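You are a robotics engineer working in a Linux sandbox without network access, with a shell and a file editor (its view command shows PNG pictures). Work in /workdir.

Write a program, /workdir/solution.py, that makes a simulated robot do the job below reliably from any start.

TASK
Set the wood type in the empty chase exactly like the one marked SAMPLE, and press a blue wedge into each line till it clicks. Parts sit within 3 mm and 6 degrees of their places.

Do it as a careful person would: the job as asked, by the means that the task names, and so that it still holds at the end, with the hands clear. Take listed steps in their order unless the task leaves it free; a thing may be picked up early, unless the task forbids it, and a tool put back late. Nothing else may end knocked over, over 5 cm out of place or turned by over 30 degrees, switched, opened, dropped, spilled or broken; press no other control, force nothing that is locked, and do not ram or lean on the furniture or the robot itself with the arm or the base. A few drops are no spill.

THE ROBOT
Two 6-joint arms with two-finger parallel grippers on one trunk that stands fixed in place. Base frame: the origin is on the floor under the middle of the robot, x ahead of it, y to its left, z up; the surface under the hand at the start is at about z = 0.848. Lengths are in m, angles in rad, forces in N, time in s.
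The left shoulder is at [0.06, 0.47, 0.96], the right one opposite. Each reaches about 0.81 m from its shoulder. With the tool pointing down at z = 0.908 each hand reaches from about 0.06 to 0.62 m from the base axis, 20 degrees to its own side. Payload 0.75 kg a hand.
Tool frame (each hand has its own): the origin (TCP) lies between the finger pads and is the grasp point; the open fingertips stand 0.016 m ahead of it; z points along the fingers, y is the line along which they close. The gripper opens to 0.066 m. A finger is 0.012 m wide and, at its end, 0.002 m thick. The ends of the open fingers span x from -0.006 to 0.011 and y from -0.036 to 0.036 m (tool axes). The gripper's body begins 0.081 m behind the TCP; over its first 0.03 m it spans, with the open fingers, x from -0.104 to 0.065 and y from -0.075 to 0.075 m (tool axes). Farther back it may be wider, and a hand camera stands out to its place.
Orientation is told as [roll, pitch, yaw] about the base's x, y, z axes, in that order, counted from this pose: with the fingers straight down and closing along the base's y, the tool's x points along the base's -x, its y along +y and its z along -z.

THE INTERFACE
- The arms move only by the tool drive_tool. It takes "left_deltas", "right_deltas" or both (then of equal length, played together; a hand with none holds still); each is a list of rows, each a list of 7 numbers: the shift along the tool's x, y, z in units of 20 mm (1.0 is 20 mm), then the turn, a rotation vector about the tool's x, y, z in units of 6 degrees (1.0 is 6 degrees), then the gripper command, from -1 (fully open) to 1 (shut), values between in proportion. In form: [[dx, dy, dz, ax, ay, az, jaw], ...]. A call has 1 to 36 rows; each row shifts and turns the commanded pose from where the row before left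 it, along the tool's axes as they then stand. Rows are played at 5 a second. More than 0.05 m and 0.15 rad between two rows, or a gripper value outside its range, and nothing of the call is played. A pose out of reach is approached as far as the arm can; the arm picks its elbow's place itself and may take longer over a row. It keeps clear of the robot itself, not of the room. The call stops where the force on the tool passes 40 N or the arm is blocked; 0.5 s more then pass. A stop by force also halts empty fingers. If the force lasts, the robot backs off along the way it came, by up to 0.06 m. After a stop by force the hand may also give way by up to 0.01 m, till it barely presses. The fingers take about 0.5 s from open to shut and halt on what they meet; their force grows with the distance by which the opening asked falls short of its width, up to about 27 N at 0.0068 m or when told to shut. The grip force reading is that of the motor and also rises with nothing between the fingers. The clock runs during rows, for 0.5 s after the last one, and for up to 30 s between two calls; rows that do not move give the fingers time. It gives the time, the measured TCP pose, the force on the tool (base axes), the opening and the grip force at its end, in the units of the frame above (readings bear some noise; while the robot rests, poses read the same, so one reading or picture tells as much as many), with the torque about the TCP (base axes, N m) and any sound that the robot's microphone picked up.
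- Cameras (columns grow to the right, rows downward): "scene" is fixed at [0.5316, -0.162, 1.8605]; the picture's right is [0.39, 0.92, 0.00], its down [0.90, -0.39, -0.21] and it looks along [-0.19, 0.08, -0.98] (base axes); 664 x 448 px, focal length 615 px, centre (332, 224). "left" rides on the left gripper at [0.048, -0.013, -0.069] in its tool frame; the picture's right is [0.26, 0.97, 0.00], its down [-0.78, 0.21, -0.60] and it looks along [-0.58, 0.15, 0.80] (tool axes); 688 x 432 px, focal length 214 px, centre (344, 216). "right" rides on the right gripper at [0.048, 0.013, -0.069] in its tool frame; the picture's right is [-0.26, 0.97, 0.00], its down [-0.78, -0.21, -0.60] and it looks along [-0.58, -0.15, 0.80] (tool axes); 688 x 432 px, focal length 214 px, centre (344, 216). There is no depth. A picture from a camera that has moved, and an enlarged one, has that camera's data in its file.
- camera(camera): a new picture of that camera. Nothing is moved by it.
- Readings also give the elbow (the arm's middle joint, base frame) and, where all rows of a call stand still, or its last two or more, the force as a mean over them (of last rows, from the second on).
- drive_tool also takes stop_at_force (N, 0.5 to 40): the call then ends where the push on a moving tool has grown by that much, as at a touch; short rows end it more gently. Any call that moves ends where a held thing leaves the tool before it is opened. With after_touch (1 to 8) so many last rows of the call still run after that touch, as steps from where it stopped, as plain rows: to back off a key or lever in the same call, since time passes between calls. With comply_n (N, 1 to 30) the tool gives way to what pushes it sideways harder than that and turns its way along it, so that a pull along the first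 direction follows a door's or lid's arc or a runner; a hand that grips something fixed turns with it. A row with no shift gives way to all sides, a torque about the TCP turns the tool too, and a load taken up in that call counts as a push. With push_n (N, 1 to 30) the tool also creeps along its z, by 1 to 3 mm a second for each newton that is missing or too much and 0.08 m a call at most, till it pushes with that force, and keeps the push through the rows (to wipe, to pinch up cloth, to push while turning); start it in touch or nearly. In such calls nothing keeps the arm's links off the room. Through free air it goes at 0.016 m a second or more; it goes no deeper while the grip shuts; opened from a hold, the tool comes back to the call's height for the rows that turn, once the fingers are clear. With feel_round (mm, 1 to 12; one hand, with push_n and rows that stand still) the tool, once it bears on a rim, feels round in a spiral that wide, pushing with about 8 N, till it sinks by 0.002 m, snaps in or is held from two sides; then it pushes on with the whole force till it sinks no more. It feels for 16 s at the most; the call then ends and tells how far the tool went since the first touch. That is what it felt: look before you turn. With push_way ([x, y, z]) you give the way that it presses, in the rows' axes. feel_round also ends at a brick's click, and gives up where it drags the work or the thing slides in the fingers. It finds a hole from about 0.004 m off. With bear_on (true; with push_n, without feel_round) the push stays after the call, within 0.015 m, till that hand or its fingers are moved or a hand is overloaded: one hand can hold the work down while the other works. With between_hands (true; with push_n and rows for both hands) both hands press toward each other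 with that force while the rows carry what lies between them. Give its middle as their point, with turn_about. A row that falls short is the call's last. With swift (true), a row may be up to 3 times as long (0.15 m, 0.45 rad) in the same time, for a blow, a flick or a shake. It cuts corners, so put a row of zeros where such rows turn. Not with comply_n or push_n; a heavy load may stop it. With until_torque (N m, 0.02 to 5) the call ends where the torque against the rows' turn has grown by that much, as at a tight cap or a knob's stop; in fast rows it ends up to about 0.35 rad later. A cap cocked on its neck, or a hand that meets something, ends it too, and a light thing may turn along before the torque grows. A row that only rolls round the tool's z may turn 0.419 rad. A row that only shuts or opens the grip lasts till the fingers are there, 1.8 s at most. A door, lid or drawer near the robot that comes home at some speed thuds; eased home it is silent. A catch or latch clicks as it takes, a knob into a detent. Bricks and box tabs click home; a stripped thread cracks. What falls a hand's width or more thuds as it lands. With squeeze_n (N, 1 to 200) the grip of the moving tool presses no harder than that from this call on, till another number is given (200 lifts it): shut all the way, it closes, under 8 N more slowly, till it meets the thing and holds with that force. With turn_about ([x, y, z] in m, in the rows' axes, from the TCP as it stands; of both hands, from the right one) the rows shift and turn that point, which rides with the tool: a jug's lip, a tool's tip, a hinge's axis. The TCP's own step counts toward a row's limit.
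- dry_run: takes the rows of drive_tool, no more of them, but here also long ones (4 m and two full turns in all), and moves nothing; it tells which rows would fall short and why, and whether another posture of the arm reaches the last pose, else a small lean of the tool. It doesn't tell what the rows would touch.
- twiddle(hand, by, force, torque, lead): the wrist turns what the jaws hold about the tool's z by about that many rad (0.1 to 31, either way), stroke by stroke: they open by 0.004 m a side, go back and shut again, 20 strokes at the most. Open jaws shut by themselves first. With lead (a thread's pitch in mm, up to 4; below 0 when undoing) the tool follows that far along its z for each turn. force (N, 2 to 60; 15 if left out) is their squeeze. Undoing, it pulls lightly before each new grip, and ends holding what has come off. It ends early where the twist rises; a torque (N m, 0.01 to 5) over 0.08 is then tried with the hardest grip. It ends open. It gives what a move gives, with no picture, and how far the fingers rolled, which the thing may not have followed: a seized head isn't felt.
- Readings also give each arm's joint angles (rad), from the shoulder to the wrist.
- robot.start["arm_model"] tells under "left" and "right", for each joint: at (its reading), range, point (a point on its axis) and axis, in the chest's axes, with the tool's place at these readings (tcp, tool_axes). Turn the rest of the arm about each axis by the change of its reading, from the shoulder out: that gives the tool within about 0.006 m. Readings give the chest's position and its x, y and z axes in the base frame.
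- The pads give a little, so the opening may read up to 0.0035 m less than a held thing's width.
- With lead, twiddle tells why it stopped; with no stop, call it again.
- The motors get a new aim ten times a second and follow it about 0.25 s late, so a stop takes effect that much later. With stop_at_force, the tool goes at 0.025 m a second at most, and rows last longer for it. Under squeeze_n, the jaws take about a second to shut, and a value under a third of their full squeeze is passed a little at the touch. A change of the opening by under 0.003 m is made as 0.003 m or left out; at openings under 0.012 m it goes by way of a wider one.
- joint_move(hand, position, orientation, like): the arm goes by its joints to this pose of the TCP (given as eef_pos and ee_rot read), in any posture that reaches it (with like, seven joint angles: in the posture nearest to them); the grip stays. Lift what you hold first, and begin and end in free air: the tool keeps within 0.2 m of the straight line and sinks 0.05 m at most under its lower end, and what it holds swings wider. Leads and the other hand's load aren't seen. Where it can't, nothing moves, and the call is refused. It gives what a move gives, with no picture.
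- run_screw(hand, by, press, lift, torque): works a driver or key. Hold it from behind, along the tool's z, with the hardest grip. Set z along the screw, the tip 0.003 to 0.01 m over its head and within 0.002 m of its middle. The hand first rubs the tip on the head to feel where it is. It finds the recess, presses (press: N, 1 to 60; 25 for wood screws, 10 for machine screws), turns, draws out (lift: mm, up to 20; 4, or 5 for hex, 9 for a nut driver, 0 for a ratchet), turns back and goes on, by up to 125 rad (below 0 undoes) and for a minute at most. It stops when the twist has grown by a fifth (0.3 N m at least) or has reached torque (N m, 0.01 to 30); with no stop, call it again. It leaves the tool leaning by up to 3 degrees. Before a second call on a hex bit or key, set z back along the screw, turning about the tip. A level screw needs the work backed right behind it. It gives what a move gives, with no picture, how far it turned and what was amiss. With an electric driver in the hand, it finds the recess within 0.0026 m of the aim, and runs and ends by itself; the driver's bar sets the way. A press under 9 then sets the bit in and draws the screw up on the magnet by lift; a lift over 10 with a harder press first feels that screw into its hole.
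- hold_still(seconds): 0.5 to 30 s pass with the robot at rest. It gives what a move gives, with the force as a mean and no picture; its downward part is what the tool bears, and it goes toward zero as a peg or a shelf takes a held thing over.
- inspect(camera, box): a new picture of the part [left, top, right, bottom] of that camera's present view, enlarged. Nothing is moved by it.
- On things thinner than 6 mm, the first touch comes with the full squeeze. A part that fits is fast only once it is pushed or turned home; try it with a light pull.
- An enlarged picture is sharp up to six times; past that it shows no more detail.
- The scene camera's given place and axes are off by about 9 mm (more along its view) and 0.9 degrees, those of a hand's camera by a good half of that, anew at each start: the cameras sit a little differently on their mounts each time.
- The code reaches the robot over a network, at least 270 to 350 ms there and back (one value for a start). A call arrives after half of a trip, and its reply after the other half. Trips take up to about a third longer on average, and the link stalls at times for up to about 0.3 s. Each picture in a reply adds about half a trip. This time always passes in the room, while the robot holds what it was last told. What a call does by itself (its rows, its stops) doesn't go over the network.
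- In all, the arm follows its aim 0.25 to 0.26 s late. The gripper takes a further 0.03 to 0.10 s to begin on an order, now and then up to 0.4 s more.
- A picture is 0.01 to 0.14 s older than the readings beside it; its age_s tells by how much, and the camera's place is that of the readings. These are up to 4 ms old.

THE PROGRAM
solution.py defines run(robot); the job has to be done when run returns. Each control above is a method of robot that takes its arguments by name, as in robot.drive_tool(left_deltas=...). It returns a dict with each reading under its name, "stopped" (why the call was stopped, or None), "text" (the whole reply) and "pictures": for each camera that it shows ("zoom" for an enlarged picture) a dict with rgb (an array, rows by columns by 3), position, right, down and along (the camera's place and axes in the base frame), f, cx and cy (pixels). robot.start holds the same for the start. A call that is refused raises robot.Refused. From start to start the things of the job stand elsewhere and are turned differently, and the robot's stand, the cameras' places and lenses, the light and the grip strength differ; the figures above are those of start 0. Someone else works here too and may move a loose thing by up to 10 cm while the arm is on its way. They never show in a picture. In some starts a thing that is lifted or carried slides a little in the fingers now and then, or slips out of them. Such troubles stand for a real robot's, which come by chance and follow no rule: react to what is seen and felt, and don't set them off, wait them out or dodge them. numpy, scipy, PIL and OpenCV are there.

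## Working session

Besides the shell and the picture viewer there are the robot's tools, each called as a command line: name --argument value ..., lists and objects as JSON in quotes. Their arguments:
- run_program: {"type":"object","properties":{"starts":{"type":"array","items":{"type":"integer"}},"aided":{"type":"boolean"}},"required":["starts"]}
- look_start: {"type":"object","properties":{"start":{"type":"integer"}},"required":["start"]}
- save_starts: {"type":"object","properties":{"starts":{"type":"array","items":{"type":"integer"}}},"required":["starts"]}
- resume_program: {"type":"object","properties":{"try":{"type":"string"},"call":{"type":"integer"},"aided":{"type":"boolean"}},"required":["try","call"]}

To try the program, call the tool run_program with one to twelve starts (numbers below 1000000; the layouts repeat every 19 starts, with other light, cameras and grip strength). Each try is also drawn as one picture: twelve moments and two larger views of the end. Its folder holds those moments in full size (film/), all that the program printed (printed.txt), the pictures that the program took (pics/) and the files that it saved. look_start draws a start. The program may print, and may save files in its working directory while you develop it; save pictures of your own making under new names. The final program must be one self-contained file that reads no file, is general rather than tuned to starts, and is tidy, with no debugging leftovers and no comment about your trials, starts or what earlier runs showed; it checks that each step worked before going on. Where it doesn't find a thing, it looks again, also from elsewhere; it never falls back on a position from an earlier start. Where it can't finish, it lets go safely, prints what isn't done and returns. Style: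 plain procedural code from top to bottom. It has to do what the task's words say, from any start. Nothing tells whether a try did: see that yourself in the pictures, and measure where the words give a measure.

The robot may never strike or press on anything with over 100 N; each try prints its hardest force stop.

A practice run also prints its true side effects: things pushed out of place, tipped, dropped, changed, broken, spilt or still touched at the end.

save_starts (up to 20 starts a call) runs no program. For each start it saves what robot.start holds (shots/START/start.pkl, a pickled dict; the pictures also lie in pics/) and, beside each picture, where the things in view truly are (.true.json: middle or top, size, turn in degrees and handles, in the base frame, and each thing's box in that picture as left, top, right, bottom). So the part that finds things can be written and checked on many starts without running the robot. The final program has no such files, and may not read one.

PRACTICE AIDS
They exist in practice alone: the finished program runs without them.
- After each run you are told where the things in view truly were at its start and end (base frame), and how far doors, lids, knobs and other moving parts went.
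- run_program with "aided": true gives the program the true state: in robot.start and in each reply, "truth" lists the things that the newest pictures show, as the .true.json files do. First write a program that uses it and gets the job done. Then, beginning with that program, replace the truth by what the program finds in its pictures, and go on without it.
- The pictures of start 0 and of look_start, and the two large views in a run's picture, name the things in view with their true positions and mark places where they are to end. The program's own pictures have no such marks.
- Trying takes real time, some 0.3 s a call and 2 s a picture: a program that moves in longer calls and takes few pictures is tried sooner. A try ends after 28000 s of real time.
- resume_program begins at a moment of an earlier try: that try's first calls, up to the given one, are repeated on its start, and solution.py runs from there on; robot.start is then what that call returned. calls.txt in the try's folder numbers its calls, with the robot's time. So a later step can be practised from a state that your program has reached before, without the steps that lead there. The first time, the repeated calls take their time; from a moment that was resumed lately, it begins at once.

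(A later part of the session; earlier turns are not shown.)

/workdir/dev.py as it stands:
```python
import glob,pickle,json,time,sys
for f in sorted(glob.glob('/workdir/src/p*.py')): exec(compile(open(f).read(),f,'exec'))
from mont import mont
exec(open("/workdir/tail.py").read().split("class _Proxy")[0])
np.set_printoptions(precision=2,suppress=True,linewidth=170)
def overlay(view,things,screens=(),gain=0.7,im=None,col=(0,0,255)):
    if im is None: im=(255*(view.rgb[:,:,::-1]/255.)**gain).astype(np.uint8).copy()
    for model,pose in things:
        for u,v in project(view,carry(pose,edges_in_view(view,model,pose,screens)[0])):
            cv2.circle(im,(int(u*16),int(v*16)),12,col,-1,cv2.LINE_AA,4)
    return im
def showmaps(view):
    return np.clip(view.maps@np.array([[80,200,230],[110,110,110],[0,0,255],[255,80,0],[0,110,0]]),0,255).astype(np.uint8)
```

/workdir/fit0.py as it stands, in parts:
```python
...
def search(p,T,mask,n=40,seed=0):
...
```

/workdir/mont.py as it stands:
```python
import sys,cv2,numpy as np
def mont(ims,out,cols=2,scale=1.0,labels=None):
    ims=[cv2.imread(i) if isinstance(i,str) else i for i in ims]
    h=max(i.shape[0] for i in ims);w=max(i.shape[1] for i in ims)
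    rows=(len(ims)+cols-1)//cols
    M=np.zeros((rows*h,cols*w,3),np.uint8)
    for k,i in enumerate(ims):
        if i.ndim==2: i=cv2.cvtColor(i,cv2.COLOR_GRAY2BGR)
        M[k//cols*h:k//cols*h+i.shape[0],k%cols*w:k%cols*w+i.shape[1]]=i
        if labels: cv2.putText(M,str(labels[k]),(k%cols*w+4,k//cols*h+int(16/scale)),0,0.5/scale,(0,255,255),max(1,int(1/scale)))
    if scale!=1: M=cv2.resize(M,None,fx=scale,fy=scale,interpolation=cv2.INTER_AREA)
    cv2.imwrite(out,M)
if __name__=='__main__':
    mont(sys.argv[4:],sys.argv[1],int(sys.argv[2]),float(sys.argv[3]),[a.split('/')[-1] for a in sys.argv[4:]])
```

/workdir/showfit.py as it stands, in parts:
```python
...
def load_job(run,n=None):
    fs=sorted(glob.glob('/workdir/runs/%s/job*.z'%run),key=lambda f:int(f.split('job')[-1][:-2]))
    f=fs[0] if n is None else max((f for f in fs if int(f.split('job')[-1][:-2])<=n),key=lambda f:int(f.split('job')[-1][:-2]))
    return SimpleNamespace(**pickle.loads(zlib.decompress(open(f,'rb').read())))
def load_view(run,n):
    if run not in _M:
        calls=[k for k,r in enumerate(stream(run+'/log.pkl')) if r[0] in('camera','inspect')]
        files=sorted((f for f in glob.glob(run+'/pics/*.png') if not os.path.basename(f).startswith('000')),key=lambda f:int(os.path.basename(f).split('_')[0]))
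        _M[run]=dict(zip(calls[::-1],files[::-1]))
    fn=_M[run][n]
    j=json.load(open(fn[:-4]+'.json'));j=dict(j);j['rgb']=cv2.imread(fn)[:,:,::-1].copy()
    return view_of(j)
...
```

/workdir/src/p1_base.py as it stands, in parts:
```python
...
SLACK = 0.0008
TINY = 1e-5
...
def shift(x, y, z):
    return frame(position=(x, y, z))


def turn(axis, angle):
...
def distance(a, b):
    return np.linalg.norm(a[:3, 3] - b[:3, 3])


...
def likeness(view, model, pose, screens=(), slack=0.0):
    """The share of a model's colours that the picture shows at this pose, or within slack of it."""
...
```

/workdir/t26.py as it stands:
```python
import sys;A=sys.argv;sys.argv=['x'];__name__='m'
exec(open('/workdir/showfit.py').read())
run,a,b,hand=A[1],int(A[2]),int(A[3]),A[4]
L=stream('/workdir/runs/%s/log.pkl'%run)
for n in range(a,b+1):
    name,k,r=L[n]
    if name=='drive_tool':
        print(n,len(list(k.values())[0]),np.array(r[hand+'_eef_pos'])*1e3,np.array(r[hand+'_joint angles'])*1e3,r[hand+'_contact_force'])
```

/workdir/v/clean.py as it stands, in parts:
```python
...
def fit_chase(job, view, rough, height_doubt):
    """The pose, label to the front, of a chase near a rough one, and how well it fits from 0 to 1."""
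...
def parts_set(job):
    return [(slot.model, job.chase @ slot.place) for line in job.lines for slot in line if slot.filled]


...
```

```bash
cd /workdir && sed -n 1,175p src/p2_scene.py; cat tail.py; cat build.sh; cat showfit.py; cat seatlog.py; cat t29.py; cat ed.py; cat sm.py; cat nt.sh; cat final.py
```

```text
# ---------------------------------------------------------------- reading the table

def take_view(job, camera, pose, point=None, span=None):
    """A picture from a camera standing at pose, enlarged so that it spans so much round a point."""
    wide = job.robot.start["pictures"][camera]
    size = np.array(wide["rgb"].shape[1::-1])
    zoom = 1.0
    if point is not None:
        local = carry(inverse(pose), point)
        zoom = min(6.0, size[1] * local[2] / (span * wide["f"]))
    if zoom < 1.15:
        return view_of(job.robot.camera(camera=camera)["pictures"][camera])
    half = size / zoom / 2
    middle = np.clip(local[:2] / local[2] * wide["f"] + [wide["cx"], wide["cy"]], half, size - half)
    corners = [int(round(value)) for value in np.r_[middle - half, middle + half]]
    return view_of(job.robot.inspect(camera=camera, box=corners)["pictures"]["zoom"])


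def scene_view(job, point=None, span=None):
    return take_view(job, "scene", job.scene_pose, point, span)


def find_chases(job, view):
    """Rough poses of the chases in a wide view, best first."""
    step, middle = 0.004, shift(*WORK_MIDDLE, job.table)
    top = middle @ shift(0, 0, CHASE_SIZE[2])
    maps, grid = top_view(view, top, 0.4, 0.8, step)
    dark = np.where(in_picture(view, project(view, carry(top, grid))), maps[..., DARK] - 0.5, 0)
    points, _, weight = probes(job.frame, np.array([0.0, 0.0, 1.0]))
    weight = weight / np.where(weight > 0, weight[weight > 0].sum(), -weight[weight < 0].sum())
    yaws, scores = np.radians(np.arange(0, 360, 4)), []
    for yaw in yaws:
        stencil = np.zeros((73, 73))
        np.add.at(stencil, tuple(np.rint(carry(turn("z", yaw), points)[:, :2].T / step).astype(int) + 36), weight)
        scores.append(cv2.filter2D(dark, -1, stencil, borderType=cv2.BORDER_CONSTANT))
    scores, poses = np.array(scores), []
    while scores.max() > 0.4 and len(poses) < 4:
        k, i, j = np.unravel_index(scores.argmax(), scores.shape)
        poses.append(middle @ shift(*grid[i, j]) @ turn("z", yaws[k]))
        scores[:, np.linalg.norm(grid - grid[i, j], axis=2) < 0.14] = 0
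    return poses


def fit_chase(job, view, rough, height_doubt):
    """The pose, label to the front, of a chase near a rough one, and how well it fits from 0 to 1."""
    row = box(LINE_LENGTH - 0.004, BODY - 0.004, BLOCK_HEIGHT, WOOD, 0.05)
    screens = [(row, rough @ shift(0, y, CHASE_FLOOR)) for y in LINES if wood_share(view, rough, y) > 0.05]
    doubt = spread_of(0.004, 0.004, height_doubt, TINY, TINY, 0.04)
    pose = fit_colours(view, rough, doubt, [(job.frame, rough)], screens)
    pose = max((pose, pose @ turn("z", np.pi)),
               key=lambda way: np.median(sample(view.tones, project(view, carry(way, job.frame.marks))[None])))
    return locate(view, job.frame, [pose], doubt, screens, (7, 5, 3, 2, 2))


def fit_chase_either_way(job, view, rough, height_doubt):
    """The better fit of a chase whose lines may run along or across the rough pose."""
    fits = [fit_chase(job, view, rough @ turn("z", yaw), height_doubt) for yaw in (0, np.pi / 2)]
    return max(fits, key=lambda fit: fit[1])


def wood_share(view, chase, y):
    face = chase @ shift(0, y, CHASE_FLOOR + BLOCK_HEIGHT)
    return top_view(view, face, LINE_LENGTH / 2, BODY / 2, 0.002)[0][..., WOOD].mean()


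def find_tray(job, view):
    """Note the middle of the green tray and the points of its floor that are well off the rim."""
    plane = shift(*WORK_MIDDLE, job.table + TRAY_FLOOR)
    maps, grid = top_view(view, plane, 0.35, 0.7, 0.004)
    labels, _ = ndimage.label(ndimage.binary_opening(maps[..., GREEN] > 0.5, np.ones((2, 2))))
    sizes = np.bincount(labels.ravel(), minlength=2)[1:]
    require(sizes.max() > 800, "the tray is not in sight")
    middle, size, angle = cv2.minAreaRect(grid[labels == sizes.argmax() + 1][:, :2].astype(np.float32))
    pose = plane @ shift(*middle, 0) @ turn("z", np.radians(angle))
    xs, ys = (np.linspace(-half, half, int(half / 0.005) + 2) for half in np.abs(np.array(size) / 2 - 0.036))
    job.tray, job.floor = pose[:3, 3], carry(pose, [(x, y, 0) for x in xs for y in ys])
    job.slab = box(*size, TRAY_FLOOR, GREEN, 0.1), pose @ shift(0, 0, -TRAY_FLOOR)


def find_lumps(view, middle, known):
    """Points round the middle where a part may lie, other than on the known things, each with
    whether it is on the tray. The biggest come first."""
    step, plane = 0.0015, shift(*middle) @ shift(0, 0, BLOCK_HEIGHT / 2)
    maps, grid = top_view(view, plane, 0.3, 0.3, step)
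    covered = np.zeros(view.rgb.shape[:2], np.uint8)
    for model, pose in known:
        corners = np.rint(project(view, carry(pose, model.corners))).astype(np.int32)
        cv2.fillConvexPoly(covered, cv2.convexHull(corners), 1)
    free = ndimage.binary_erosion(sample(covered, project(view, carry(plane, grid)))[..., 0] == 0, np.ones((3, 3)))
    green = maps[..., GREEN] > 0.5
    on_tray = ndimage.binary_fill_holes(green) & ~green
    coloured = ndimage.binary_closing(free & (maps[..., WOOD] + maps[..., BLUE] > 0.4), np.ones((9, 9)))
    depth = ndimage.gaussian_filter(ndimage.distance_transform_edt((on_tray | coloured) & free), 1.5) * step
    lumps = []
    while depth.max() > 0.0035:
        cell = np.unravel_index(depth.argmax(), depth.shape)
        lumps.append((middle + grid[cell], on_tray[cell]))
        depth[np.linalg.norm(grid - grid[cell], axis=2) < depth[cell] + 0.017] = 0
    return lumps


def read_glyphs(view, pose, length):
    """The glyphs on a stretch of type whose foot has this pose, in the order of its x axis."""
    face, _ = top_view(view, pose @ shift(0, 0, BLOCK_HEIGHT + RELIEF / 2), length / 2, BODY / 2, GRAIN)
    ink = np.pad(face[3:-3, 5:-5, [WOOD, BLUE, GREEN]].sum(axis=2) < 0.5, ((3, 3), (5, 5)))
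    labels, count = ndimage.label(ndimage.binary_opening(ink, np.ones((6, 6))))
    glyphs = []
    for k, bounds in enumerate(ndimage.find_objects(labels), 1):
        mask = labels == k
        if mask.sum() * GRAIN ** 2 > 6e-5:
            glyphs.append(SimpleNamespace(
                mask=mask, colour=RED if face[..., RED][mask].mean() > 0.4 else DARK,
                size=np.array(mask[bounds].shape) * GRAIN,
                shape=cv2.resize(mask[bounds].astype(np.float32), (8, 8), interpolation=cv2.INTER_AREA)))
    return glyphs


def glyph_gap(a, b):
    return np.abs(a.shape - b.shape).mean() + 10 * np.abs(a.size - b.size).sum() + (a.colour != b.colour)


def read_line(job, foot):
    """The glyphs of a line from its closed end on, and the end (1 or -1) at which its wedge is."""
    view = scene_view(job, carry(foot, [0, 0, BLOCK_HEIGHT]), 0.175)
    face, grid = top_view(view, foot @ shift(0, 0, WEDGE_HEIGHT), LINE_LENGTH / 2, BODY / 2, 0.001)
    blue = face[..., BLUE].mean(axis=1) > 0.5
    require(blue.sum() * 0.001 > WEDGE_WIDTH / 2, "a line of the sample shows no wedge")
    wedge_end = int(np.sign(grid[blue, 0, 0].mean()))
    glyphs = read_glyphs(view, foot @ shift(-wedge_end * WEDGE_WIDTH / 2, 0, 0), LINE_LENGTH - WEDGE_WIDTH - 0.001)
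    return glyphs[::wedge_end], wedge_end


def greenness(view, pose, half_x, half_y, step):
    """Green over red, which tells the tray from wood even in shadow, on a top view grid."""
    grid = top_view(view, pose, half_x, half_y, step)[1]
    red, green, _ = cv2.split(sample(view.tones, project(view, carry(pose, grid))))
    return green / red, grid


def measure_side(view, pose, rough):
    """How far along a pose's x axis lies the side of a block that is roughly that far out."""
    faces_eye = carry(inverse(pose), view.pose[:3, 3])[0] > rough
    green, grid = greenness(view, pose @ shift(rough, 0, 0.0 if faces_eye else BLOCK_HEIGHT), 0.0025, 0.005, GRAIN / 2)
    rise = np.maximum(np.gradient(green.mean(axis=1)), 1e-6) ** 4
    return rough + rise @ grid[:, 0, 0] / rise.sum()


def read_block(view, point):
    """The block that stands at a point on the tray, read from each side: (glyph, width, body, yaw)."""
    green, grid = greenness(view, shift(*point) @ shift(0, 0, BLOCK_HEIGHT / 2), 0.035, 0.035, GRAIN)
    wood = ndimage.binary_closing(cv2.blur(green, (3, 3)) < 1.0, np.ones((7, 7)))
    labels, _ = ndimage.label(wood)
    sizes = np.bincount(labels[np.linalg.norm(grid, axis=2) < 0.02], minlength=2)[1:]
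    if sizes.max() * GRAIN ** 2 < 1e-4:
        return []
    outline = cv2.convexHull(grid[labels == sizes.argmax() + 1][:, :2].astype(np.float32))[:, 0]
    ray = point - view.pose[:3, 3]
    yaws = np.radians(np.arange(360).reshape(4, 90))
    axes = np.stack([np.cos(yaws), np.sin(yaws)], axis=-1)
    sides = (axes @ outline.T).max(axis=-1) - np.abs(axes @ ray[:2] / ray[2]) * BLOCK_HEIGHT / 2
    k = np.argmin((sides[0] + sides[2]) * (sides[1] + sides[3]))
    poses = [shift(*point) @ turn("z", yaw) for yaw in yaws[:, k]]
    sides = [measure_side(view, pose, rough) for pose, rough in zip(poses, sides[:, k])]
    readings = []
    for quarter, pose in enumerate(poses):
        right, back, left, front = np.roll(sides, -quarter)
        glyphs = read_glyphs(view, pose @ shift((right - left) / 2, (back - front) / 2, 0), left + right)
        readings += [(glyph, left + right, back + front, yaw_of(pose)) for glyph in glyphs]
    return readings


def tell_chases(job, wide):
    """The poses of the sample, which is full of type, and of the empty chase."""
    full = empty = None
    for rough in find_chases(job, wide):


# ---- development harness
import pickle as _pk, time as _time, traceback as _tb
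_N=[0]
def _fmt(a):
    if isinstance(a,np.ndarray): return '['+' '.join('%.1f'%x for x in a.ravel())+']'
    if isinstance(a,(float,np.floating)): return '%.2f'%a
    if isinstance(a,(list,tuple)): return '('+' '.join(_fmt(x) for x in a)+')'
    return str(a)
def note(*a,view=None):
    print('#%d'%_N[0],*[_fmt(x) for x in a],flush=True,file=_N[2] if _N[2:] else None)
    if view is not None and _N[1:]:
        v,m,p,s=view
        _pk.dump((_N[0],a[0],v.pose,v.tool,v.opening,(m.size[0],m.kind is m) if m.colour!=DARK else None,p,[(x.corners,y) for x,y in s]),_N[1]);_N[1].flush()
_RESUME=None
def checkpoint(job):
    d=dict(vars(job));d.pop('before');d.pop('troubles');r=d.pop('robot');d['pics']={c:dict(p,rgb=np.zeros(p['rgb'].shape[:2]+(0,))) for c,p in r.start['pictures'].items()}
    import zlib;open('job%d.z'%_N[0],'wb').write(zlib.compress(_pk.dumps(d)))
def restore(job):
    if _RESUME is None: return job
    import zlib,base64
    d=_pk.loads(zlib.decompress(base64.b85decode(_RESUME)));job.robot.start=dict(job.robot.start,pictures=d.pop('pics'))
    vars(job).update(d);job.before=scene_view(job);job.before.maps=job.before.maps*0;return job
class _Proxy:
    def __init__(s,r):
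        s.r=r;s.start=r.start;s.Refused=r.Refused;s.f=open('log.pkl','wb');s.dump('start',{},r.start);_N.append(open('fits.pkl','wb'));_N.append(open('notes.txt','w'))
    def dump(s,n,k,r):
        r=dict(r);r['pictures']={c:{a:b for a,b in p.items() if a!='rgb'} for c,p in r.get('pictures',{}).items()}
        _pk.dump((n,k,r),s.f);s.f.flush()
    def __getattr__(s,n):
        def f(**k):
            _N[0]+=1
            r=getattr(s.r,n)(**k);s.dump(n,k,r)
            if n not in('camera','inspect'):
                odd=[l for l in r['text'].split('\n') if not l.startswith(('t:','left_','right_','chest','left joints allow','right joints allow')) and 'stops so far' not in l and l.strip()]
                if odd or r['stopped']: note('!!',r['stopped'],odd)
            return r
        return f
_run=run
def run(robot):
    try: _run(_Proxy(robot))
    finally: note('cpu',_time.process_time())
#!/bin/bash
cd /workdir; cat src/p*.py $1 tail.py > solution.py; python3 -m py_compile solution.py
exec(open('/workdir/dev.py').read())
import os
_M={}
def stream(fn):
    out=[]
    with open(fn,'rb') as f:
        while True:
            try: out.append(pickle.load(f))
            except Exception: return out
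import zlib
class Refused(Exception): pass
def load_job(run,n=None):
    fs=sorted(glob.glob('/workdir/runs/%s/job*.z'%run),key=lambda f:int(f.split('job')[-1][:-2]))
    f=fs[0] if n is None else max((f for f in fs if int(f.split('job')[-1][:-2])<=n),key=lambda f:int(f.split('job')[-1][:-2]))
    return SimpleNamespace(**pickle.loads(zlib.decompress(open(f,'rb').read())))
def load_view(run,n):
    if run not in _M:
        calls=[k for k,r in enumerate(stream(run+'/log.pkl')) if r[0] in('camera','inspect')]
        files=sorted((f for f in glob.glob(run+'/pics/*.png') if not os.path.basename(f).startswith('000')),key=lambda f:int(os.path.basename(f).split('_')[0]))
        _M[run]=dict(zip(calls[::-1],files[::-1]))
    fn=_M[run][n]
    j=json.load(open(fn[:-4]+'.json'));j=dict(j);j['rgb']=cv2.imread(fn)[:,:,::-1].copy()
    return view_of(j)
def fit_view(run,rec):
    n,tag,pose,tool,opening,m,p,s=rec
    if isinstance(m,tuple):
        if run+'k' not in _M: _M[run+'k']=load_job(run.split('/')[-1]).kinds
        k=[k for k in _M[run+'k'] if k.size[0]==m[0]][0];m=k if m[1] else k.faceless
    v=load_view(run,n);v.pose,v.tool,v.opening=pose,tool,opening
    return v,(m or CH),p,[(SimpleNamespace(corners=c),q) for c,q in s]
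CH=chase_model()
if __name__=='__main__':
    run=glob.glob('/workdir/runs/'+sys.argv[1]+'*')[0];ns=[int(a) for a in sys.argv[2:]]
    ims=[]
    recs={r[0]:r for r in stream(run+'/fits.pkl')}
    os.system('rm -f /workdir/v/f.png');pc=[k for k,r in enumerate(stream(run+'/log.pkl')) if r[0] in('camera','inspect')]
    for n in ns:
        n=min(pc,key=lambda k:abs(k-n))
        if n in recs:
            v,m,p,s=fit_view(run,recs[n]);im=overlay(v,[(m,p)],s)
        else: im=overlay(load_view(run,n),[])
        im=cv2.resize(im,(688,432));cv2.putText(im,str(n),(5,22),0,0.8,(255,255,0),2);ims.append(im)
    c=1 if len(ims)==1 else 2 if len(ims)<=4 else 3
    while len(ims)%c: ims.append(ims[0]*0)
    out=np.vstack([np.hstack(ims[i:i+c]) for i in range(0,len(ims),c)])
    if c==3: out=cv2.resize(out,None,fx=0.7,fy=0.7,interpolation=cv2.INTER_AREA)
    cv2.imwrite('/workdir/v/f.png',out)
exec(open('/workdir/an.py').read())
import re
np.set_printoptions(precision=1,suppress=True,linewidth=170)
def seats(run):
    """per seating: rows of (along, across, height, roll) after each call, reckoned back from the logged offset"""
    N=open('/workdir/runs/%s/notes.txt'%run).read().split('\n');F=stream('/workdir/runs/%s/fits.pkl'%run)
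    T={h:{s.n:s for s in track(run,h)} for h in SIDE};out=[]
    for i,l in enumerate(N):
        w=l.split()
        if len(w)>1 and w[1]=='seat' and N[i-1].split()[1]=='held':
            n=int(w[0][1:]);n0=int(N[i-1].split()[0][1:]);h=N[i-1].split()[2];wd=float(N[i-1].split()[3])
            r=[r for r in F if r[0]==n0][0];c=[r for r in F if r[0]==n0-1][0]
            grasp=inverse(r[6])@r[3]
            job=load_job(run,n);e=job.arms[h].errors;way=job.lines[0][0].way
            v=np.array([float(x) for x in re.search(r'\[(.*?)\]',l).group(1).split()])/1e3*[way,-1,1,1,1,1]
            P=lambda q:true_tool(h,e,q)@inverse(grasp)
            place=P(T[h][n].q)@inverse(from_twist(v))
            rows=[np.r_[k,(to_twist(inverse(place)@P(T[h][k].q))*1e3*[way,-1,1,1,1,1])[:4],(to_twist(inverse(place)@P(T[h][k].qa))*1e3*[way,-1,1,1,1,1])[:3],T[h][k].r[h+'_contact_force']@place[:3,:3]*[way,-1,1]] for k in range(n0+1,n+2) if k in T[h]]
            out.append(SimpleNamespace(run=run,n=n,hand=h,w=wd,rows=np.array(rows),ok='RETRY' not in N[i+1],q=T[h][n].q))
    return out
if __name__=='__main__':
    for s in seats(sys.argv[1]):
        if str(s.n) in sys.argv[2:]: print(s.n,s.hand,s.w,s.ok,np.round(s.q,2).tolist());print(s.rows[-6:])
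import sys;A=sys.argv;sys.argv=['x'];__name__='m'
exec(open('/workdir/showfit.py').read())
import re
for run in sorted(sum((glob.glob('/workdir/runs/'+a+'*') for a in A[1:]),[])):
    L=open(run+'/notes.txt').read().split('\n');P=[]
    for l in L:
        m=re.match(r'#(\d+) press (\d+) \[(.*)\] \((.*)\)',l)
        if m:
            if m[2]=='0': P.append([])
            P[-1].append((int(m[1]),int(m[2]),np.array(m[3].split(),float),np.array(m[4].split(),float)))
    s=run[-12:]
    for p in P:
        job=load_job(run.split('/')[-1],p[0][0])
        for line in job.lines:
            for sl in line: sl.filled=sl.seated
        slot=next_slot(job);hand,tool=plan_press(job,slot)
        R=job.chase[:3,:3]
        s+=' | F%2d q%+d%+d t%+3.0f a%+.1f c%+.1f dz%.1f'%(p[-1][1],round(tool[0,1]),round(tool[1,1]),np.degrees(np.arcsin(tool[2,0])),slot.way*(p[-1][2]@R)[0],(p[-1][2]@R)[1],p[0][2][2]-p[-1][2][2])
    print(s)
import glob
def rep(old,new,count=1):
    hits=[f for f in sorted(glob.glob('/workdir/src/p*.py')) if old in open(f).read()]
    assert len(hits)==1,('hits',hits,old[:80])
    s=open(hits[0]).read(); assert count==0 or s.count(old)==count,(s.count(old),old[:80])
    open(hits[0],'w').write(s.replace(old,new))
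def redef(name,new):
    import re
    for f in sorted(glob.glob('/workdir/src/p*.py')):
        s=open(f).read();m=re.search(r'^def '+name+r'\(.*?(?=^\S|\Z)',s[:],re.S|re.M) if False else None
        i=s.find('\ndef '+name+'(')
        if i<0: continue
        j=s.find('\n\n\n',i+1)
        j=len(s) if j<0 else j+3
        open(f,'w').write(s[:i+1]+(new.strip('\n')+'\n\n\n' if new.strip() else '')+s[j:]);return
    raise KeyError(name)
import sys,glob,re,numpy as np
np.set_printoptions(precision=1,suppress=True,linewidth=170)
S={}
for f in sorted(glob.glob('/workdir/runs/'+sys.argv[1]+'*/notes.txt')):
    L=open(f).read().split('\n');print('==',f.split('/')[3],'steps',sum('STEP' in l for l in L),'snap at',[' '.join(L[i+1].split()[1:3]+L[i+1].split()[-1:]) for i,l in enumerate(L) if 'snap' in l],L[-2])
    for l in L:
        w=l.split()
        if len(w)<2: continue
        m=re.search(r'\[(.*?)\]',l)
        if m and w[1] in('seat','check','at','put','held','press'): S.setdefault(w[1],[]).append([float(x) for x in m.group(1).split()])
        bad=w[1] in('sight','held') and float(w[-1])<0.79
        if w[1]=='held' and (np.abs(S['held'][-1][:3]).max()>3.5 or abs(S['held'][-1][4])>100): bad=True
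        if bad or (w[1]=='!!' and 'snap' not in l) or w[1].isupper() and w[1] not in('STEP','RESULT'): print('  ',l[:220 if w[1]=='!!' else 130])
if len(sys.argv)>2:
  for k,v in S.items():
    v=np.array(v);print(k.ljust(7),len(v),'mean',v.mean(0)[:3],'sd',v.std(0),'min',v.min(0)[:3],'max',v.max(0)[:3])
#!/bin/bash
awk -v a=$2 -v b=$3 '{n=substr($1,2)+0; if(n>=a&&n<=b)print}' /workdir/runs/$1*/notes.txt | sed 's/ None//' | cut -c1-170
import glob,re,sys
s=''.join(open(f).read() for f in sorted(glob.glob('/workdir/src/p*.py')))
for old in ("    if own < max(0.9, rival - 0.005):\n","    first = score\n","            fit = likeness(view, model, seen, screens, 2 * SLACK)\n","    job = restore(job)\n","            checkpoint(job)\n"):
    assert s.count(old)==1,old
    s=s.replace(old,'')
s=re.sub(r'^ *note\(.*\n','',s,flags=re.M)
s=re.sub(r'\n{4,}','\n\n\n',s).rstrip('\n')+'\n'
open(sys.argv[1],'w').write(s)
for n,l in enumerate(s.split('\n'),1):
    if len(l)>120: print(n,len(l),l)
```

```bash
cd /workdir && export OMP_NUM_THREADS=1; ./nt.sh 026_start12 1395 1440; python3 showfit.py 026_start12 1435 1480 1859; python3 sm.py 025 x | tail -8
```

```text
#1397 held left 13.68 [0.9 -0.2 -1.5 -1.7 -3.2 6.0] 0.85
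#1399 put -2.00 [-0.1 0.8 0.4 19.4 2.5 29.5] (0.80 -2.20 4.70)
#1400 put 2.00 [2.2 -0.5 -5.4 10.9 -7.8 35.5] (1.40 -2.40 5.10)
#1401 put 6.00 [1.9 0.2 -5.7 20.3 -1.5 32.2] (7.10 -16.50 -1.90)
#1406 chase [427.4 -111.6 843.3] -99.79 1.00
#1406 check [0.0 0.0 0.0 0.0 0.0 0.0] 27.28 1.00
#1406 check [-0.0 0.8 0.0 0.0 0.0 0.0] 29.25 1.00
#1406 check [0.0 0.0 0.0 0.0 0.0 0.0] 30.94 1.00
#1406 check [-0.0 0.8 0.0 0.0 0.0 0.0] 23.36 1.00
#1406 check [0.0 0.0 0.0 0.0 0.0 0.0] 24.75 1.00
#1406 check [0.6 0.0 0.0 0.0 0.0 0.0] 19.28 0.99
#1406 check [0.0 0.0 0.0 0.0 0.0 0.0] 23.36 1.00
#1406 check [-1.2 0.0 -0.0 0.0 0.0 0.0] 30.94 0.99
#1406 check [0.0 0.0 0.0 0.0 0.0 0.0] 24.75 1.00
#1406 check [0.0 0.0 0.0 0.0 0.0 0.0] 28.75 1.00
#1406 check [0.6 0.0 0.0 0.0 0.0 0.0] 27.00 1.00
#1406 check [0.0 0.0 0.0 0.0 0.0 0.0] 30.94 1.00
#1406 check [-0.6 -0.0 -0.0 0.0 0.0 0.0] 25.15 1.00
#1408 identify 13.68 [364.0 57.7 847.3] -137.63 [0.0 0.0 1.0] [98.2 98.2] True True
#1408 survey 6 missing 0
#1408 STEP right 13.68 [364.0 57.7] [428.1 -107.6] cost 0.53 tilt [15.0 15.0] True [0.0 0.0 1.0] [0.0 -0.0 1.0]
#1411 sight right 13.68 blur 2.26 [0.6 -0.2 -0.7 -1.1 -37.7 2.4] 0.99
#1416 at grasp [0.1 0.9 0.9 1.0 -4.3 1.0]
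#1417 shut 28.80 30.00 27.10
#1419 held right 13.68 [-4.3 -0.0 6.8 0.7 60.1 -2.4] 0.95
#1422 sight right 179.10 blur 2.18 [-0.5 -0.3 -0.3 4.4 1.9 -1.6] 1.00
#1423 held right 13.68 [-0.0 -0.0 0.0 0.7 1.2 -2.3] 0.90
#1427 seat [7.2 0.8 3.5 6.5 3.5 -4.0] (-10.20 -9.60 -0.50)
#1428 seat [-0.5 1.7 3.3 2.5 8.6 -4.6] (7.50 5.70 13.20)
#1429 seat [-0.2 1.2 2.8 4.5 13.5 -2.9] (5.50 6.20 15.00)
#1435 chase [427.4 -111.6 843.3] -99.76 1.00
#1435 check [0.0 0.0 0.0 0.0 0.0 0.0] 27.28 1.00
#1435 check [0.0 0.8 0.0 0.0 0.0 0.0] 29.25 1.00
#1435 check [0.0 0.0 0.0 0.0 0.0 0.0] 30.94 1.00
#1435 check [-0.0 0.8 0.0 0.0 0.0 0.0] 23.36 1.00
#1435 check [0.0 0.0 0.0 0.0 0.0 0.0] 24.75 1.00
#1435 check [0.0 0.0 0.0 0.0 0.0 0.0] 19.28 1.00
#1435 check [0.0 0.0 0.0 0.0 0.0 0.0] 23.36 1.00
#1435 check [-0.6 0.0 0.0 0.0 0.0 0.0] 30.94 1.00
#1435 check [-2.5 -0.8 0.0 0.0 0.0 0.0] 13.68 0.90
#1435 check [0.0 0.0 0.0 0.0 0.0 0.0] 24.75 1.00
#1435 check [0.0 0.0 0.0 0.0 0.0 0.0] 28.75 1.00
#1435 check [0.6 -0.0 -0.0 0.0 0.0 0.0] 27.00 1.00
#1435 check [0.0 0.0 0.0 0.0 0.0 0.0] 30.94 1.00
#1435 check [-0.6 0.0 0.0 0.0 0.0 0.0] 25.15 1.00
#1436 survey 5 missing 0
#1436 STEP left 29.25 [493.6 261.7] [365.7 58.2] cost -1.96 tilt [28.6 28.6] False [0.0 0.0 1.0] [0.0 0.0 1.0]
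#1438 sight left 29.25 blur 2.21 [-2.0 0.2 1.2 5.2 -5.3 5.6] 0.99
   #287 held right 13.82 [-3.1 -0.1 3.9 -0.8 47.1 3.9] 0.96
   #663 DONE
at      364 mean [ 0.3  0.1 -0.3] sd [0.8 0.6 1.  2.6 2.7 2.9] min [-2.  -1.6 -2.6] max [2.  1.5 2.4]
held    728 mean [-0.5 -0.   0.3] sd [ 0.8  0.2  1.   1.2 21.2  2.9] min [-4.  -0.7 -4.4] max [2.5 0.6 5.8]
put     397 mean [0.4 0.7 0. ] sd [0.9 0.9 2.2 3.3 3.8 2.9] min [-2.1 -3.1 -7.3] max [3.8 4.8 7.1]
seat    481 mean [2.8 0.2 1.2] sd [4.  0.6 1.6 3.5 4.2 3. ] min [-2.9 -2.6 -2.7] max [11.1  1.6  5.8]
check   3642 mean [0. 0. 0.] sd [0.6 0.3 0.  0.  0.  0. ] min [-2.5 -0.8  0. ] max [1.3 0.8 0. ]
press   145 mean [0.5 0.2 0.5] sd [0.6 0.9 0.7] min [-1.  -2.4 -1.4] max [2.2 3.1 1.8]
```

View /workdir/v/f.png

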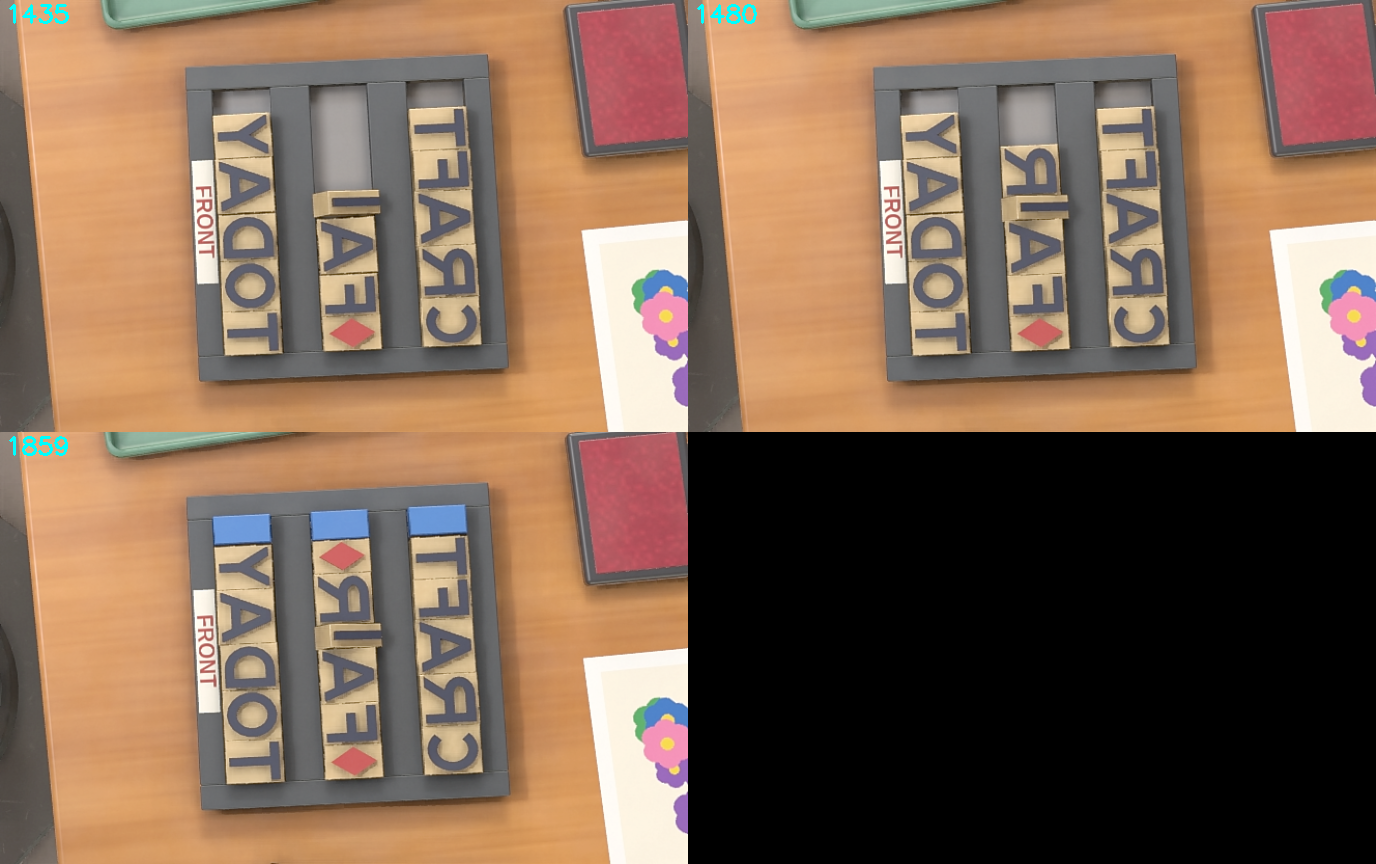

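```bash
cd /workdir && export OMP_NUM_THREADS=1; cat dev.py | head -40; grep -h " check " runs/02[1-5]*/notes.txt | awk '{print $(NF-1)>15.9&&$(NF-1)<16.1?"wedge":"block", $NF}' | sort | uniq -c; 
python3 - <<'E'
import glob,re,numpy as np
H=[]
for f in sorted(glob.glob('/workdir/runs/02[1-6]*/notes.txt')):
    L=open(f).read().split('\n')
    for i,l in enumerate(L):
        w=l.split()
        if len(w)>1 and w[1]=='seat' and L[i+1].split()[1] not in('seat','AGAIN','RETRY'):
            v=[float(x) for x in re.search(r'\[(.*?)\]',l)[1].split()]
            j=i
            while L[j].split()[1]!='held': j-=1
            H.append((v[2],v[0],f.split('/')[3],w[0],L[j].split()[3],i-j))
H.sort(reverse=True);print(len(H));[print(h) for h in H[:25]]
E
```

```text
import glob,pickle,json,time,sys
for f in sorted(glob.glob('/workdir/src/p*.py')): exec(compile(open(f).read(),f,'exec'))
from mont import mont
exec(open("/workdir/tail.py").read().split("class _Proxy")[0])
np.set_printoptions(precision=2,suppress=True,linewidth=170)
def overlay(view,things,screens=(),gain=0.7,im=None,col=(0,0,255)):
    if im is None: im=(255*(view.rgb[:,:,::-1]/255.)**gain).astype(np.uint8).copy()
    for model,pose in things:
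        for u,v in project(view,carry(pose,edges_in_view(view,model,pose,screens)[0])):
            cv2.circle(im,(int(u*16),int(v*16)),12,col,-1,cv2.LINE_AA,4)
    return im
def showmaps(view):
    return np.clip(view.maps@np.array([[80,200,230],[110,110,110],[0,0,255],[255,80,0],[0,110,0]]),0,255).astype(np.uint8)
536
(5.4, 1.0, '025_start102', '#512', '28.89', 3)
(4.2, -0.4, '025_start102', '#535', '26.96', 3)
(3.7, 2.4, '025_start106', '#417', '19.18', 3)
(3.7, 0.5, '025_start101', '#311', '23.20', 3)
(3.7, -0.3, '026_start3', '#1170', '31.99', 3)
(3.6, -0.1, '025_start109', '#218', '19.51', 3)
(3.6, -0.4, '024_start7', '#493', '28.42', 3)
(3.5, 0.9, '023_start22', '#108', '27.18', 3)
(3.4, -0.6, '025_start107', '#285', '24.13', 3)
(3.2, 0.3, '025_start110', '#712', '16.00', 3)
(3.2, -0.0, '026_start12', '#943', '29.25', 3)
(3.1, 0.6, '026_start12', '#1240', '23.36', 3)
(3.1, -0.4, '026_start3', '#588', '31.99', 3)
(3.0, 0.6, '025_start105', '#421', '18.83', 3)
(3.0, -0.5, '024_start3', '#490', '32.03', 3)
(2.9, -0.4, '026_start3', '#729', '29.59', 3)
(2.8, -0.2, '026_start12', '#1429', '13.68', 3)
(2.8, -0.2, '025_start109', '#147', '31.21', 3)
(2.6, 0.6, '025_start101', '#105', '27.01', 3)
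(2.5, -0.5, '024_start3', '#130', '27.54', 3)
(2.4, 0.7, '025_start104', '#422', '13.06', 3)
(2.4, -0.5, '025_start105', '#189', '22.97', 3)
(2.4, -1.3, '025_start103', '#154', '31.68', 3)
(2.3, 0.5, '025_start102', '#181', '31.18', 3)
(2.3, -0.3, '026_start9', '#1104', '26.49', 3)awk: cmd. line:1: {print $(NF-1)>15.9&&$(NF-1)<16.1?"wedge":"block", $NF}
awk: cmd. line:1:                    ^ syntax error
```

```bash
cd /workdir && export OMP_NUM_THREADS=1; cat > t31.py <<'E'
import sys;A=sys.argv;sys.argv=['x'];__name__='m'
exec(open('/workdir/showfit.py').read())
import re
def askew(job,view,slot):
    place = job.chase @ slot.place
    screens = [other for other in parts_set(job) if 0.001 < distance(other[1], place) < 0.04]
    best=lambda ways,sl:max(likeness(view, slot.model, place@shift(x,0,0)@w, screens,sl) for x in np.linspace(-0.0025, 0.0025, 5) for w in ways)
    own=[shift(0,y,0) for y in(-0.0008,0,0.0008)]
    lean=[shift(0,s*y,0) @ turn("x",-s*0.35) @ shift(0,-s*0.015,0) for s in(-1,1) for y in(0.0118,)]
    rim=[shift(0,s*0.003,0.01) for s in(-1,1)]
    up=[shift(0,0,0.007)]
    return [best(w,0) for w in(own,lean,rim,up)]+[best(own,SLACK)]
R=[]
for run in sorted(sum((glob.glob('/workdir/runs/'+a) for a in A[2:]),[])):
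    L=open(run+'/notes.txt').read().split('\n')
    ns=[int(l.split()[0][1:]) for l in L if ' chase [' in l]
    js=sorted(int(f.split('job')[-1][:-2]) for f in glob.glob(run+'/job*.z'))
    for n in ns[::-1][::int(A[1])]:
        job=load_job(run.split('/')[-1],n);view=load_view(run,n)
        job.chase,fit=fit_chase(job,view,job.chase,TINY)
        if fit<0.8: continue
        for line in job.lines:
            for s in line:
                if s.filled: R.append((run.split('/')[-1],n,round(s.model.size[0]*1e3,1),np.array(askew(job,view,s))))
V=np.array([r[3] for r in R]);print(len(V))
for k,name in((1,'lean'),(2,'rim'),(3,'up')):
    d=V[:,0]-V[:,k];print(name,np.percentile(d,[0,1,5,50]).round(3))
    for i in np.argsort(d)[:8]: print('   ',R[i])
print('own',np.percentile(V[:,0],[0,1,5,50]),np.percentile(V[:,4],[0,1,5,50]))
for i in np.argsort(V[:,4])[:12]: print('   ',R[i])
E
time python3 t31.py 8 '025*' '026_start12'
```

```text
722
lean [-0.16  0.04  0.07  0.24]
    ('026_start12', 1591, np.float64(13.7), array([0.81, 0.97, 0.89, 0.84, 0.86]))
    ('026_start12', 1690, np.float64(13.7), array([0.81, 0.97, 0.89, 0.84, 0.86]))
    ('026_start12', 1857, np.float64(13.7), array([0.78, 0.93, 0.84, 0.78, 0.86]))
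    ('025_start106', 775, np.float64(16.0), array([0.98, 0.97, 0.98, 0.94, 1.  ]))
    ('026_start12', 1690, np.float64(24.8), array([0.75, 0.73, 0.59, 0.69, 0.83]))
    ('025_start106', 775, np.float64(16.0), array([0.98, 0.95, 0.98, 0.96, 1.  ]))
    ('025_start111', 875, np.float64(16.0), array([0.98, 0.94, 0.91, 0.93, 1.  ]))
    ('025_start110', 767, np.float64(16.0), array([0.97, 0.93, 0.97, 0.94, 1.  ]))
rim [-0.08  0.01  0.06  0.2 ]
    ('026_start12', 1591, np.float64(13.7), array([0.81, 0.97, 0.89, 0.84, 0.86]))
    ('026_start12', 1690, np.float64(13.7), array([0.81, 0.97, 0.89, 0.84, 0.86]))
    ('026_start12', 1857, np.float64(13.7), array([0.78, 0.93, 0.84, 0.78, 0.86]))
    ('025_start111', 875, np.float64(24.6), array([0.9 , 0.81, 0.91, 0.86, 0.98]))
    ('025_start111', 875, np.float64(18.7), array([0.88, 0.78, 0.88, 0.84, 0.97]))
    ('025_start106', 775, np.float64(16.0), array([0.98, 0.95, 0.98, 0.96, 1.  ]))
    ('025_start110', 767, np.float64(16.0), array([0.97, 0.93, 0.97, 0.94, 1.  ]))
    ('025_start106', 775, np.float64(16.0), array([0.98, 0.97, 0.98, 0.94, 1.  ]))
up [-0.04 -0.03 -0.01  0.08]
    ('026_start12', 1857, np.float64(19.3), array([0.9 , 0.7 , 0.75, 0.93, 1.  ]))
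    ('026_start12', 1406, np.float64(25.1), array([0.92, 0.82, 0.78, 0.96, 1.  ]))
    ('025_start101', 235, np.float64(27.0), array([0.95, 0.71, 0.73, 0.98, 1.  ]))
    ('026_start12', 1258, np.float64(25.1), array([0.92, 0.82, 0.78, 0.95, 1.  ]))
    ('025_start104', 915, np.float64(18.9), array([0.89, 0.72, 0.77, 0.92, 0.97]))
    ('026_start12', 1690, np.float64(25.1), array([0.92, 0.83, 0.78, 0.95, 1.  ]))
    ('025_start101', 384, np.float64(27.0), array([0.94, 0.72, 0.74, 0.97, 1.  ]))
    ('026_start12', 1591, np.float64(25.1), array([0.92, 0.82, 0.79, 0.95, 1.  ]))
own [0.75 0.87 0.9  0.95] [0.83 0.96 0.98 1.  ]
    ('026_start12', 1690, np.float64(24.8), array([0.75, 0.73, 0.59, 0.69, 0.83]))
    ('026_start12', 1591, np.float64(13.7), array([0.81, 0.97, 0.89, 0.84, 0.86]))
    ('026_start12', 1690, np.float64(13.7), array([0.81, 0.97, 0.89, 0.84, 0.86]))
    ('026_start12', 1857, np.float64(13.7), array([0.78, 0.93, 0.84, 0.78, 0.86]))
    ('026_start12', 1690, np.float64(23.4), array([0.86, 0.69, 0.64, 0.79, 0.94]))
    ('025_start106', 630, np.float64(19.2), array([0.85, 0.7 , 0.7 , 0.72, 0.95]))
    ('025_start106', 452, np.float64(19.2), array([0.86, 0.71, 0.7 , 0.72, 0.95]))
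    ('025_start104', 761, np.float64(18.9), array([0.91, 0.74, 0.76, 0.91, 0.96]))
    ('025_start104', 603, np.float64(18.9), array([0.9 , 0.73, 0.76, 0.91, 0.97]))
    ('025_start111', 875, np.float64(18.7), array([0.88, 0.78, 0.88, 0.84, 0.97]))
    ('025_start106', 775, np.float64(19.2), array([0.89, 0.73, 0.8 , 0.74, 0.97]))
    ('025_start107', 338, np.float64(19.2), array([0.88, 0.72, 0.71, 0.89, 0.97]))
real	0m33.777s
user	0m33.180s
sys	0m0.215s
```

```bash
cd /workdir && ls; grep -l _RESUME *.py *.sh; cat resume.sh 2>/dev/null; cat xpaths.py; ls runs/026_start12/job14*
```

```text
__pycache__
a1.pkl
a1.py
a10.py
a11.py
a12.py
a13.py
a14.py
a15.py
a2.py
a3.py
a4.py
a5.py
a6.py
a7.py
a8.py
a9.py
an.py
build.sh
dev.py
e1.py
e2.py
e3.py
e4.py
e5.py
e6.py
ed.py
final.py
fit0.py
grid.py
jobs
kin.py
lib.py
mkx.py
mont.py
mounts.pkl
nt.sh
o1.txt
pd.py
pics
plot.py
rel.py
replay.py
res.sh
runs
seatlog.py
shots
showfit.py
sm.py
solution.py
src
src_v1
src_v2
src_v3
src_v4
src_v5
src_v6
start0
t1.py
t10.py
t11.py
t12.py
t13.pkl
t13.py
t14.py
t15.py
t16.py
t17.py
t18.py
t19.py
t2.py
t20.py
t21.py
t22.py
t22_0.pkl
t22_1.pkl
t23.py
t24.pkl
t24.py
t25.py
t26.py
t27.py
t28.py
t29.py
t3.py
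t30.py
t31.py
t4.py
t5.py
t6.py
t7.py
t8.py
t9.py
tail.py
v
wp.py
wrecs.pkl
x.py
x1.py
x_dims.py
xpaths.py
xslip.py
solution.py
tail.py
res.sh

_X={'reads':0,'found':0,'press':0}
def _h(job): return int(abs(job.robot.start['left_eef_pos'][0])*1e4)
_read=read_sample
def read_sample(job,wide):
    _X['reads']+=1
    require(_X['reads']>1+_h(job)%2,'INJECT read')
    note('read with',job.setbacks%3);_read(job,wide)
_identify=identify
def identify(job,view,point):
    part=_identify(job,view,point)
    if part and abs(part[0].size[0]-0.0135)<0.001 and not _X['found']:
        if view.tool is None: return None
        _X['found']=1;note('INJECT found by hand')
    return part
_grasps=grasps_of
def grasps_of(job,model,up=None):
    if up is None: return _grasps(job,model)
    t,w,c=_grasps(job,model,up);c[-16:]-=7.0;return t,w,c
_press=press_wedge
def press_wedge(job,slot):
    if _X['press']==0:
        slot.seated=job.setbacks%4<3;_X['press']=not slot.seated;require(False,'INJECT no click')
    _press(job,slot)
runs/026_start12/job1404.z
runs/026_start12/job1433.z
runs/026_start12/job1454.z
runs/026_start12/job1478.z
```

```bash
cd /workdir && cat res.sh; sed -n 1425,1440p runs/026_start12/calls.txt | cut -c1-150; grep -h " held " runs/02[2-6]*/notes.txt | python3 -c "
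import sys,re,numpy as np
V=np.array([[float(l.split()[3])]+[float(x) for x in re.search(r'\[(.*?)\]',l)[1].split()] for l in sys.stdin])
print(len(V));np.set_printoptions(precision=1,suppress=True)
print(V[np.argsort(-V[:,3])[:20]]);print(V[np.argsort(V[:,3])[:6]])"
```

```text
#!/bin/bash
# res.sh RUN N [extra.py]: build a version that resumes from the checkpoint taken after call N
cd /workdir; ./build.sh $3; python3 -c "
import base64;open('solution.py','a').write('_RESUME=%r\n'%base64.b85encode(open('runs/$1/job$2.z','rb').read()))"
1425 2937.7 s drive_tool
1426 2939.8 s drive_tool
1427 2942.1 s drive_tool
1428 2944.5 s drive_tool
1429 2946.2 s drive_tool
1430 2948.0 s drive_tool
1431 2949.7 s drive_tool
1432 2951.6 s drive_tool
1433 2955.0 s drive_tool
1434 2955.4 s camera
1435 2956.0 s inspect
1436 2957.3 s inspect
1437 2962.3 s drive_tool
1438 2962.7 s inspect
1439 2964.4 s drive_tool
1440 2965.7 s drive_toolTraceback (most recent call last):
  File "<string>", line 3, in <module>
    V=np.array([[float(l.split()[3])]+[float(x) for x in re.search(r'\[(.*?)\]',l)[1].split()] for l in sys.stdin])
                 ~~~~~^^^^^^^^^^^^^^
ValueError: could not convert string to float: 'in'
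```

```bash
cd /workdir && grep -hE "^#[0-9]+ held " runs/02[2-6]*/notes.txt | python3 -c "
import sys,re,numpy as np
V=np.array([[float(l.split()[3])]+[float(x) for x in re.search(r'\[(.*?)\]',l)[1].split()] for l in sys.stdin])
print(len(V));np.set_printoptions(precision=1,suppress=True)
print(V[np.argsort(-V[:,3])[:24]]);print(V[np.argsort(V[:,3])[:6]])"; python3 showfit.py 026_start12 1419 1423; python3 seatlog.py 026_start12 1427;  python3 t26.py 026_start12 1423 1433 right
```

```text
1889
[[ 13.7  -5.8  -0.2   7.9  -0.4  66.3  -0.2]
 [ 13.7  -4.3  -0.    6.8   0.7  60.1  -2.4]
 [ 13.8  -4.   -0.4   5.8  -1.2  48.7   2.6]
 [ 29.1   0.8   0.1   5.1  -1.7 -52.1   1. ]
 [ 32.   -2.1   0.4   4.6   2.1  64.8  -1.6]
 [ 23.1  -1.3  -0.4   4.5  -0.5   4.4   1.3]
 [ 25.9  -0.6   0.1   4.2  -0.9 -44.3   2.7]
 [ 18.9  -2.9   0.4   4.2  -0.8  12.8   4.5]
 [ 18.6  -1.8  -0.4   4.1   2.6 -73.2   4.2]
 [ 13.8  -3.1  -0.1   3.9  -0.8  47.1   3.9]
 [ 19.2  -0.4  -1.    3.9   5.3  17.1 -16.7]
 [ 27.1   0.1  -0.3   3.9   0.2   9.4   1.4]
 [ 18.9  -3.5   1.    3.7   1.4  -3.6   1.7]
 [ 30.9  -2.4   0.1   3.5  -1.1  14.3   1. ]
 [ 31.4  -1.2   0.    3.5  -0.8  20.3   3.2]
 [ 13.7  -3.   -0.2   3.4  -0.1  34.6   0. ]
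 [ 16.   -1.8   0.4   3.4   0.4   5.8  -3.8]
 [ 27.2  -1.6  -0.    3.4  -0.2  18.3  -3.2]
 [ 23.5  -2.   -1.    3.4   1.5  -2.5   6.2]
 [ 18.7  -2.9  -0.2   3.3   0.9  32.3  -4.1]
 [ 24.6  -2.7   0.3   3.3   0.4  53.4  -2.4]
 [ 25.2  -1.1   0.2   3.3   1.5  32.8  -2.2]
 [ 31.   -2.1  -0.3   3.3  -0.9   0.6   2.3]
 [ 30.9  -1.6   0.1   3.2  -1.6   2.2   2. ]]
[[ 16.    2.8   0.3  -7.3  -2.2  -5.9  17.4]
 [ 16.    1.3  -0.3  -7.1   3.4  -9.3 -16.2]
 [ 16.    2.5   0.1  -7.   -1.7 108.9   4.4]
 [ 27.6   2.9   0.2  -6.7  -1.1 -22.9   0.1]
 [ 27.5   1.4  -0.   -6.3  -3.5 137.2   3.8]
 [ 27.5  -0.   -0.1  -6.2  -4.6 648.5  -3.9]]
1427 right 13.68 True [0.77, 0.55, 1.33, 0.14, 1.09, 2.51]
[[1424.     9.    -2.6   15.1  140.4    8.    -3.    29.2   14.3   -9.8    0.8]
 [1425.     9.    -2.6    5.2  138.3    3.8   -3.2   -2.2    1.9   -1.1    4.7]
 [1426.     7.6   -0.9    3.4  140.3    7.1    4.1   15.7   10.6  -10.8   -3.9]
 [1427.     7.2    0.8    3.5    6.5    5.5    0.7   -2.1  -11.2    8.4   -0.5]
 [1428.    -0.5    1.8    3.3    2.5   -7.2    1.    -8.2    6.8   -6.4   13.2]]
1424 7 [423.4 -84.1 910. ] [ 817.  496.    0. 1386.   -2. 1011. 2602.] [12.1, 12.4, 0.8]
1425 5 [423.5 -84.2 900.1] [ 815.  508.    0. 1401.    2.  983. 2599.] [1.4, 1.7, 4.7]
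1426 6 [421.5 -85.4 898.3] [ 817.  501.    0. 1421.    0.  969. 2606.] [12.5, 8.6, -3.9]
1427 7 [424.4 -86.2 899. ] [ 766.  550.    0. 1328.  136. 1089. 2513.] [-10.2, -9.6, -0.5]
1428 7 [422.3 -93.8 898.8] [ 756.  525.    0. 1372.  147. 1068. 2498.] [7.5, 5.7, 13.2]
1429 4 [422.8 -93.7 898.3] [ 754.  524.    0. 1375.  150. 1061. 2492.] [5.5, 6.2, 15.0]
1430 5 [423.1 -93.7 898.4] [ 754.  520.    0. 1382.  150. 1051. 2492.] [-1.8, 0.0, 12.9]
1431 2 [422.3 -96.3 889.5] [ 752.  534.    0. 1389.  147. 1047. 2491.] [2.1, 2.3, 5.0]
1432 5 [420.6 -92.4 931.8] [ 759.  483.    0. 1328.  143. 1141. 2512.] [1.1, -0.1, -7.5]
1433 12 [ 117.2 -209.1 1041.9] [1344. -305.    0. 1951.   16. 1489. 2330.] [3.0, 10.1, 1.9]
```

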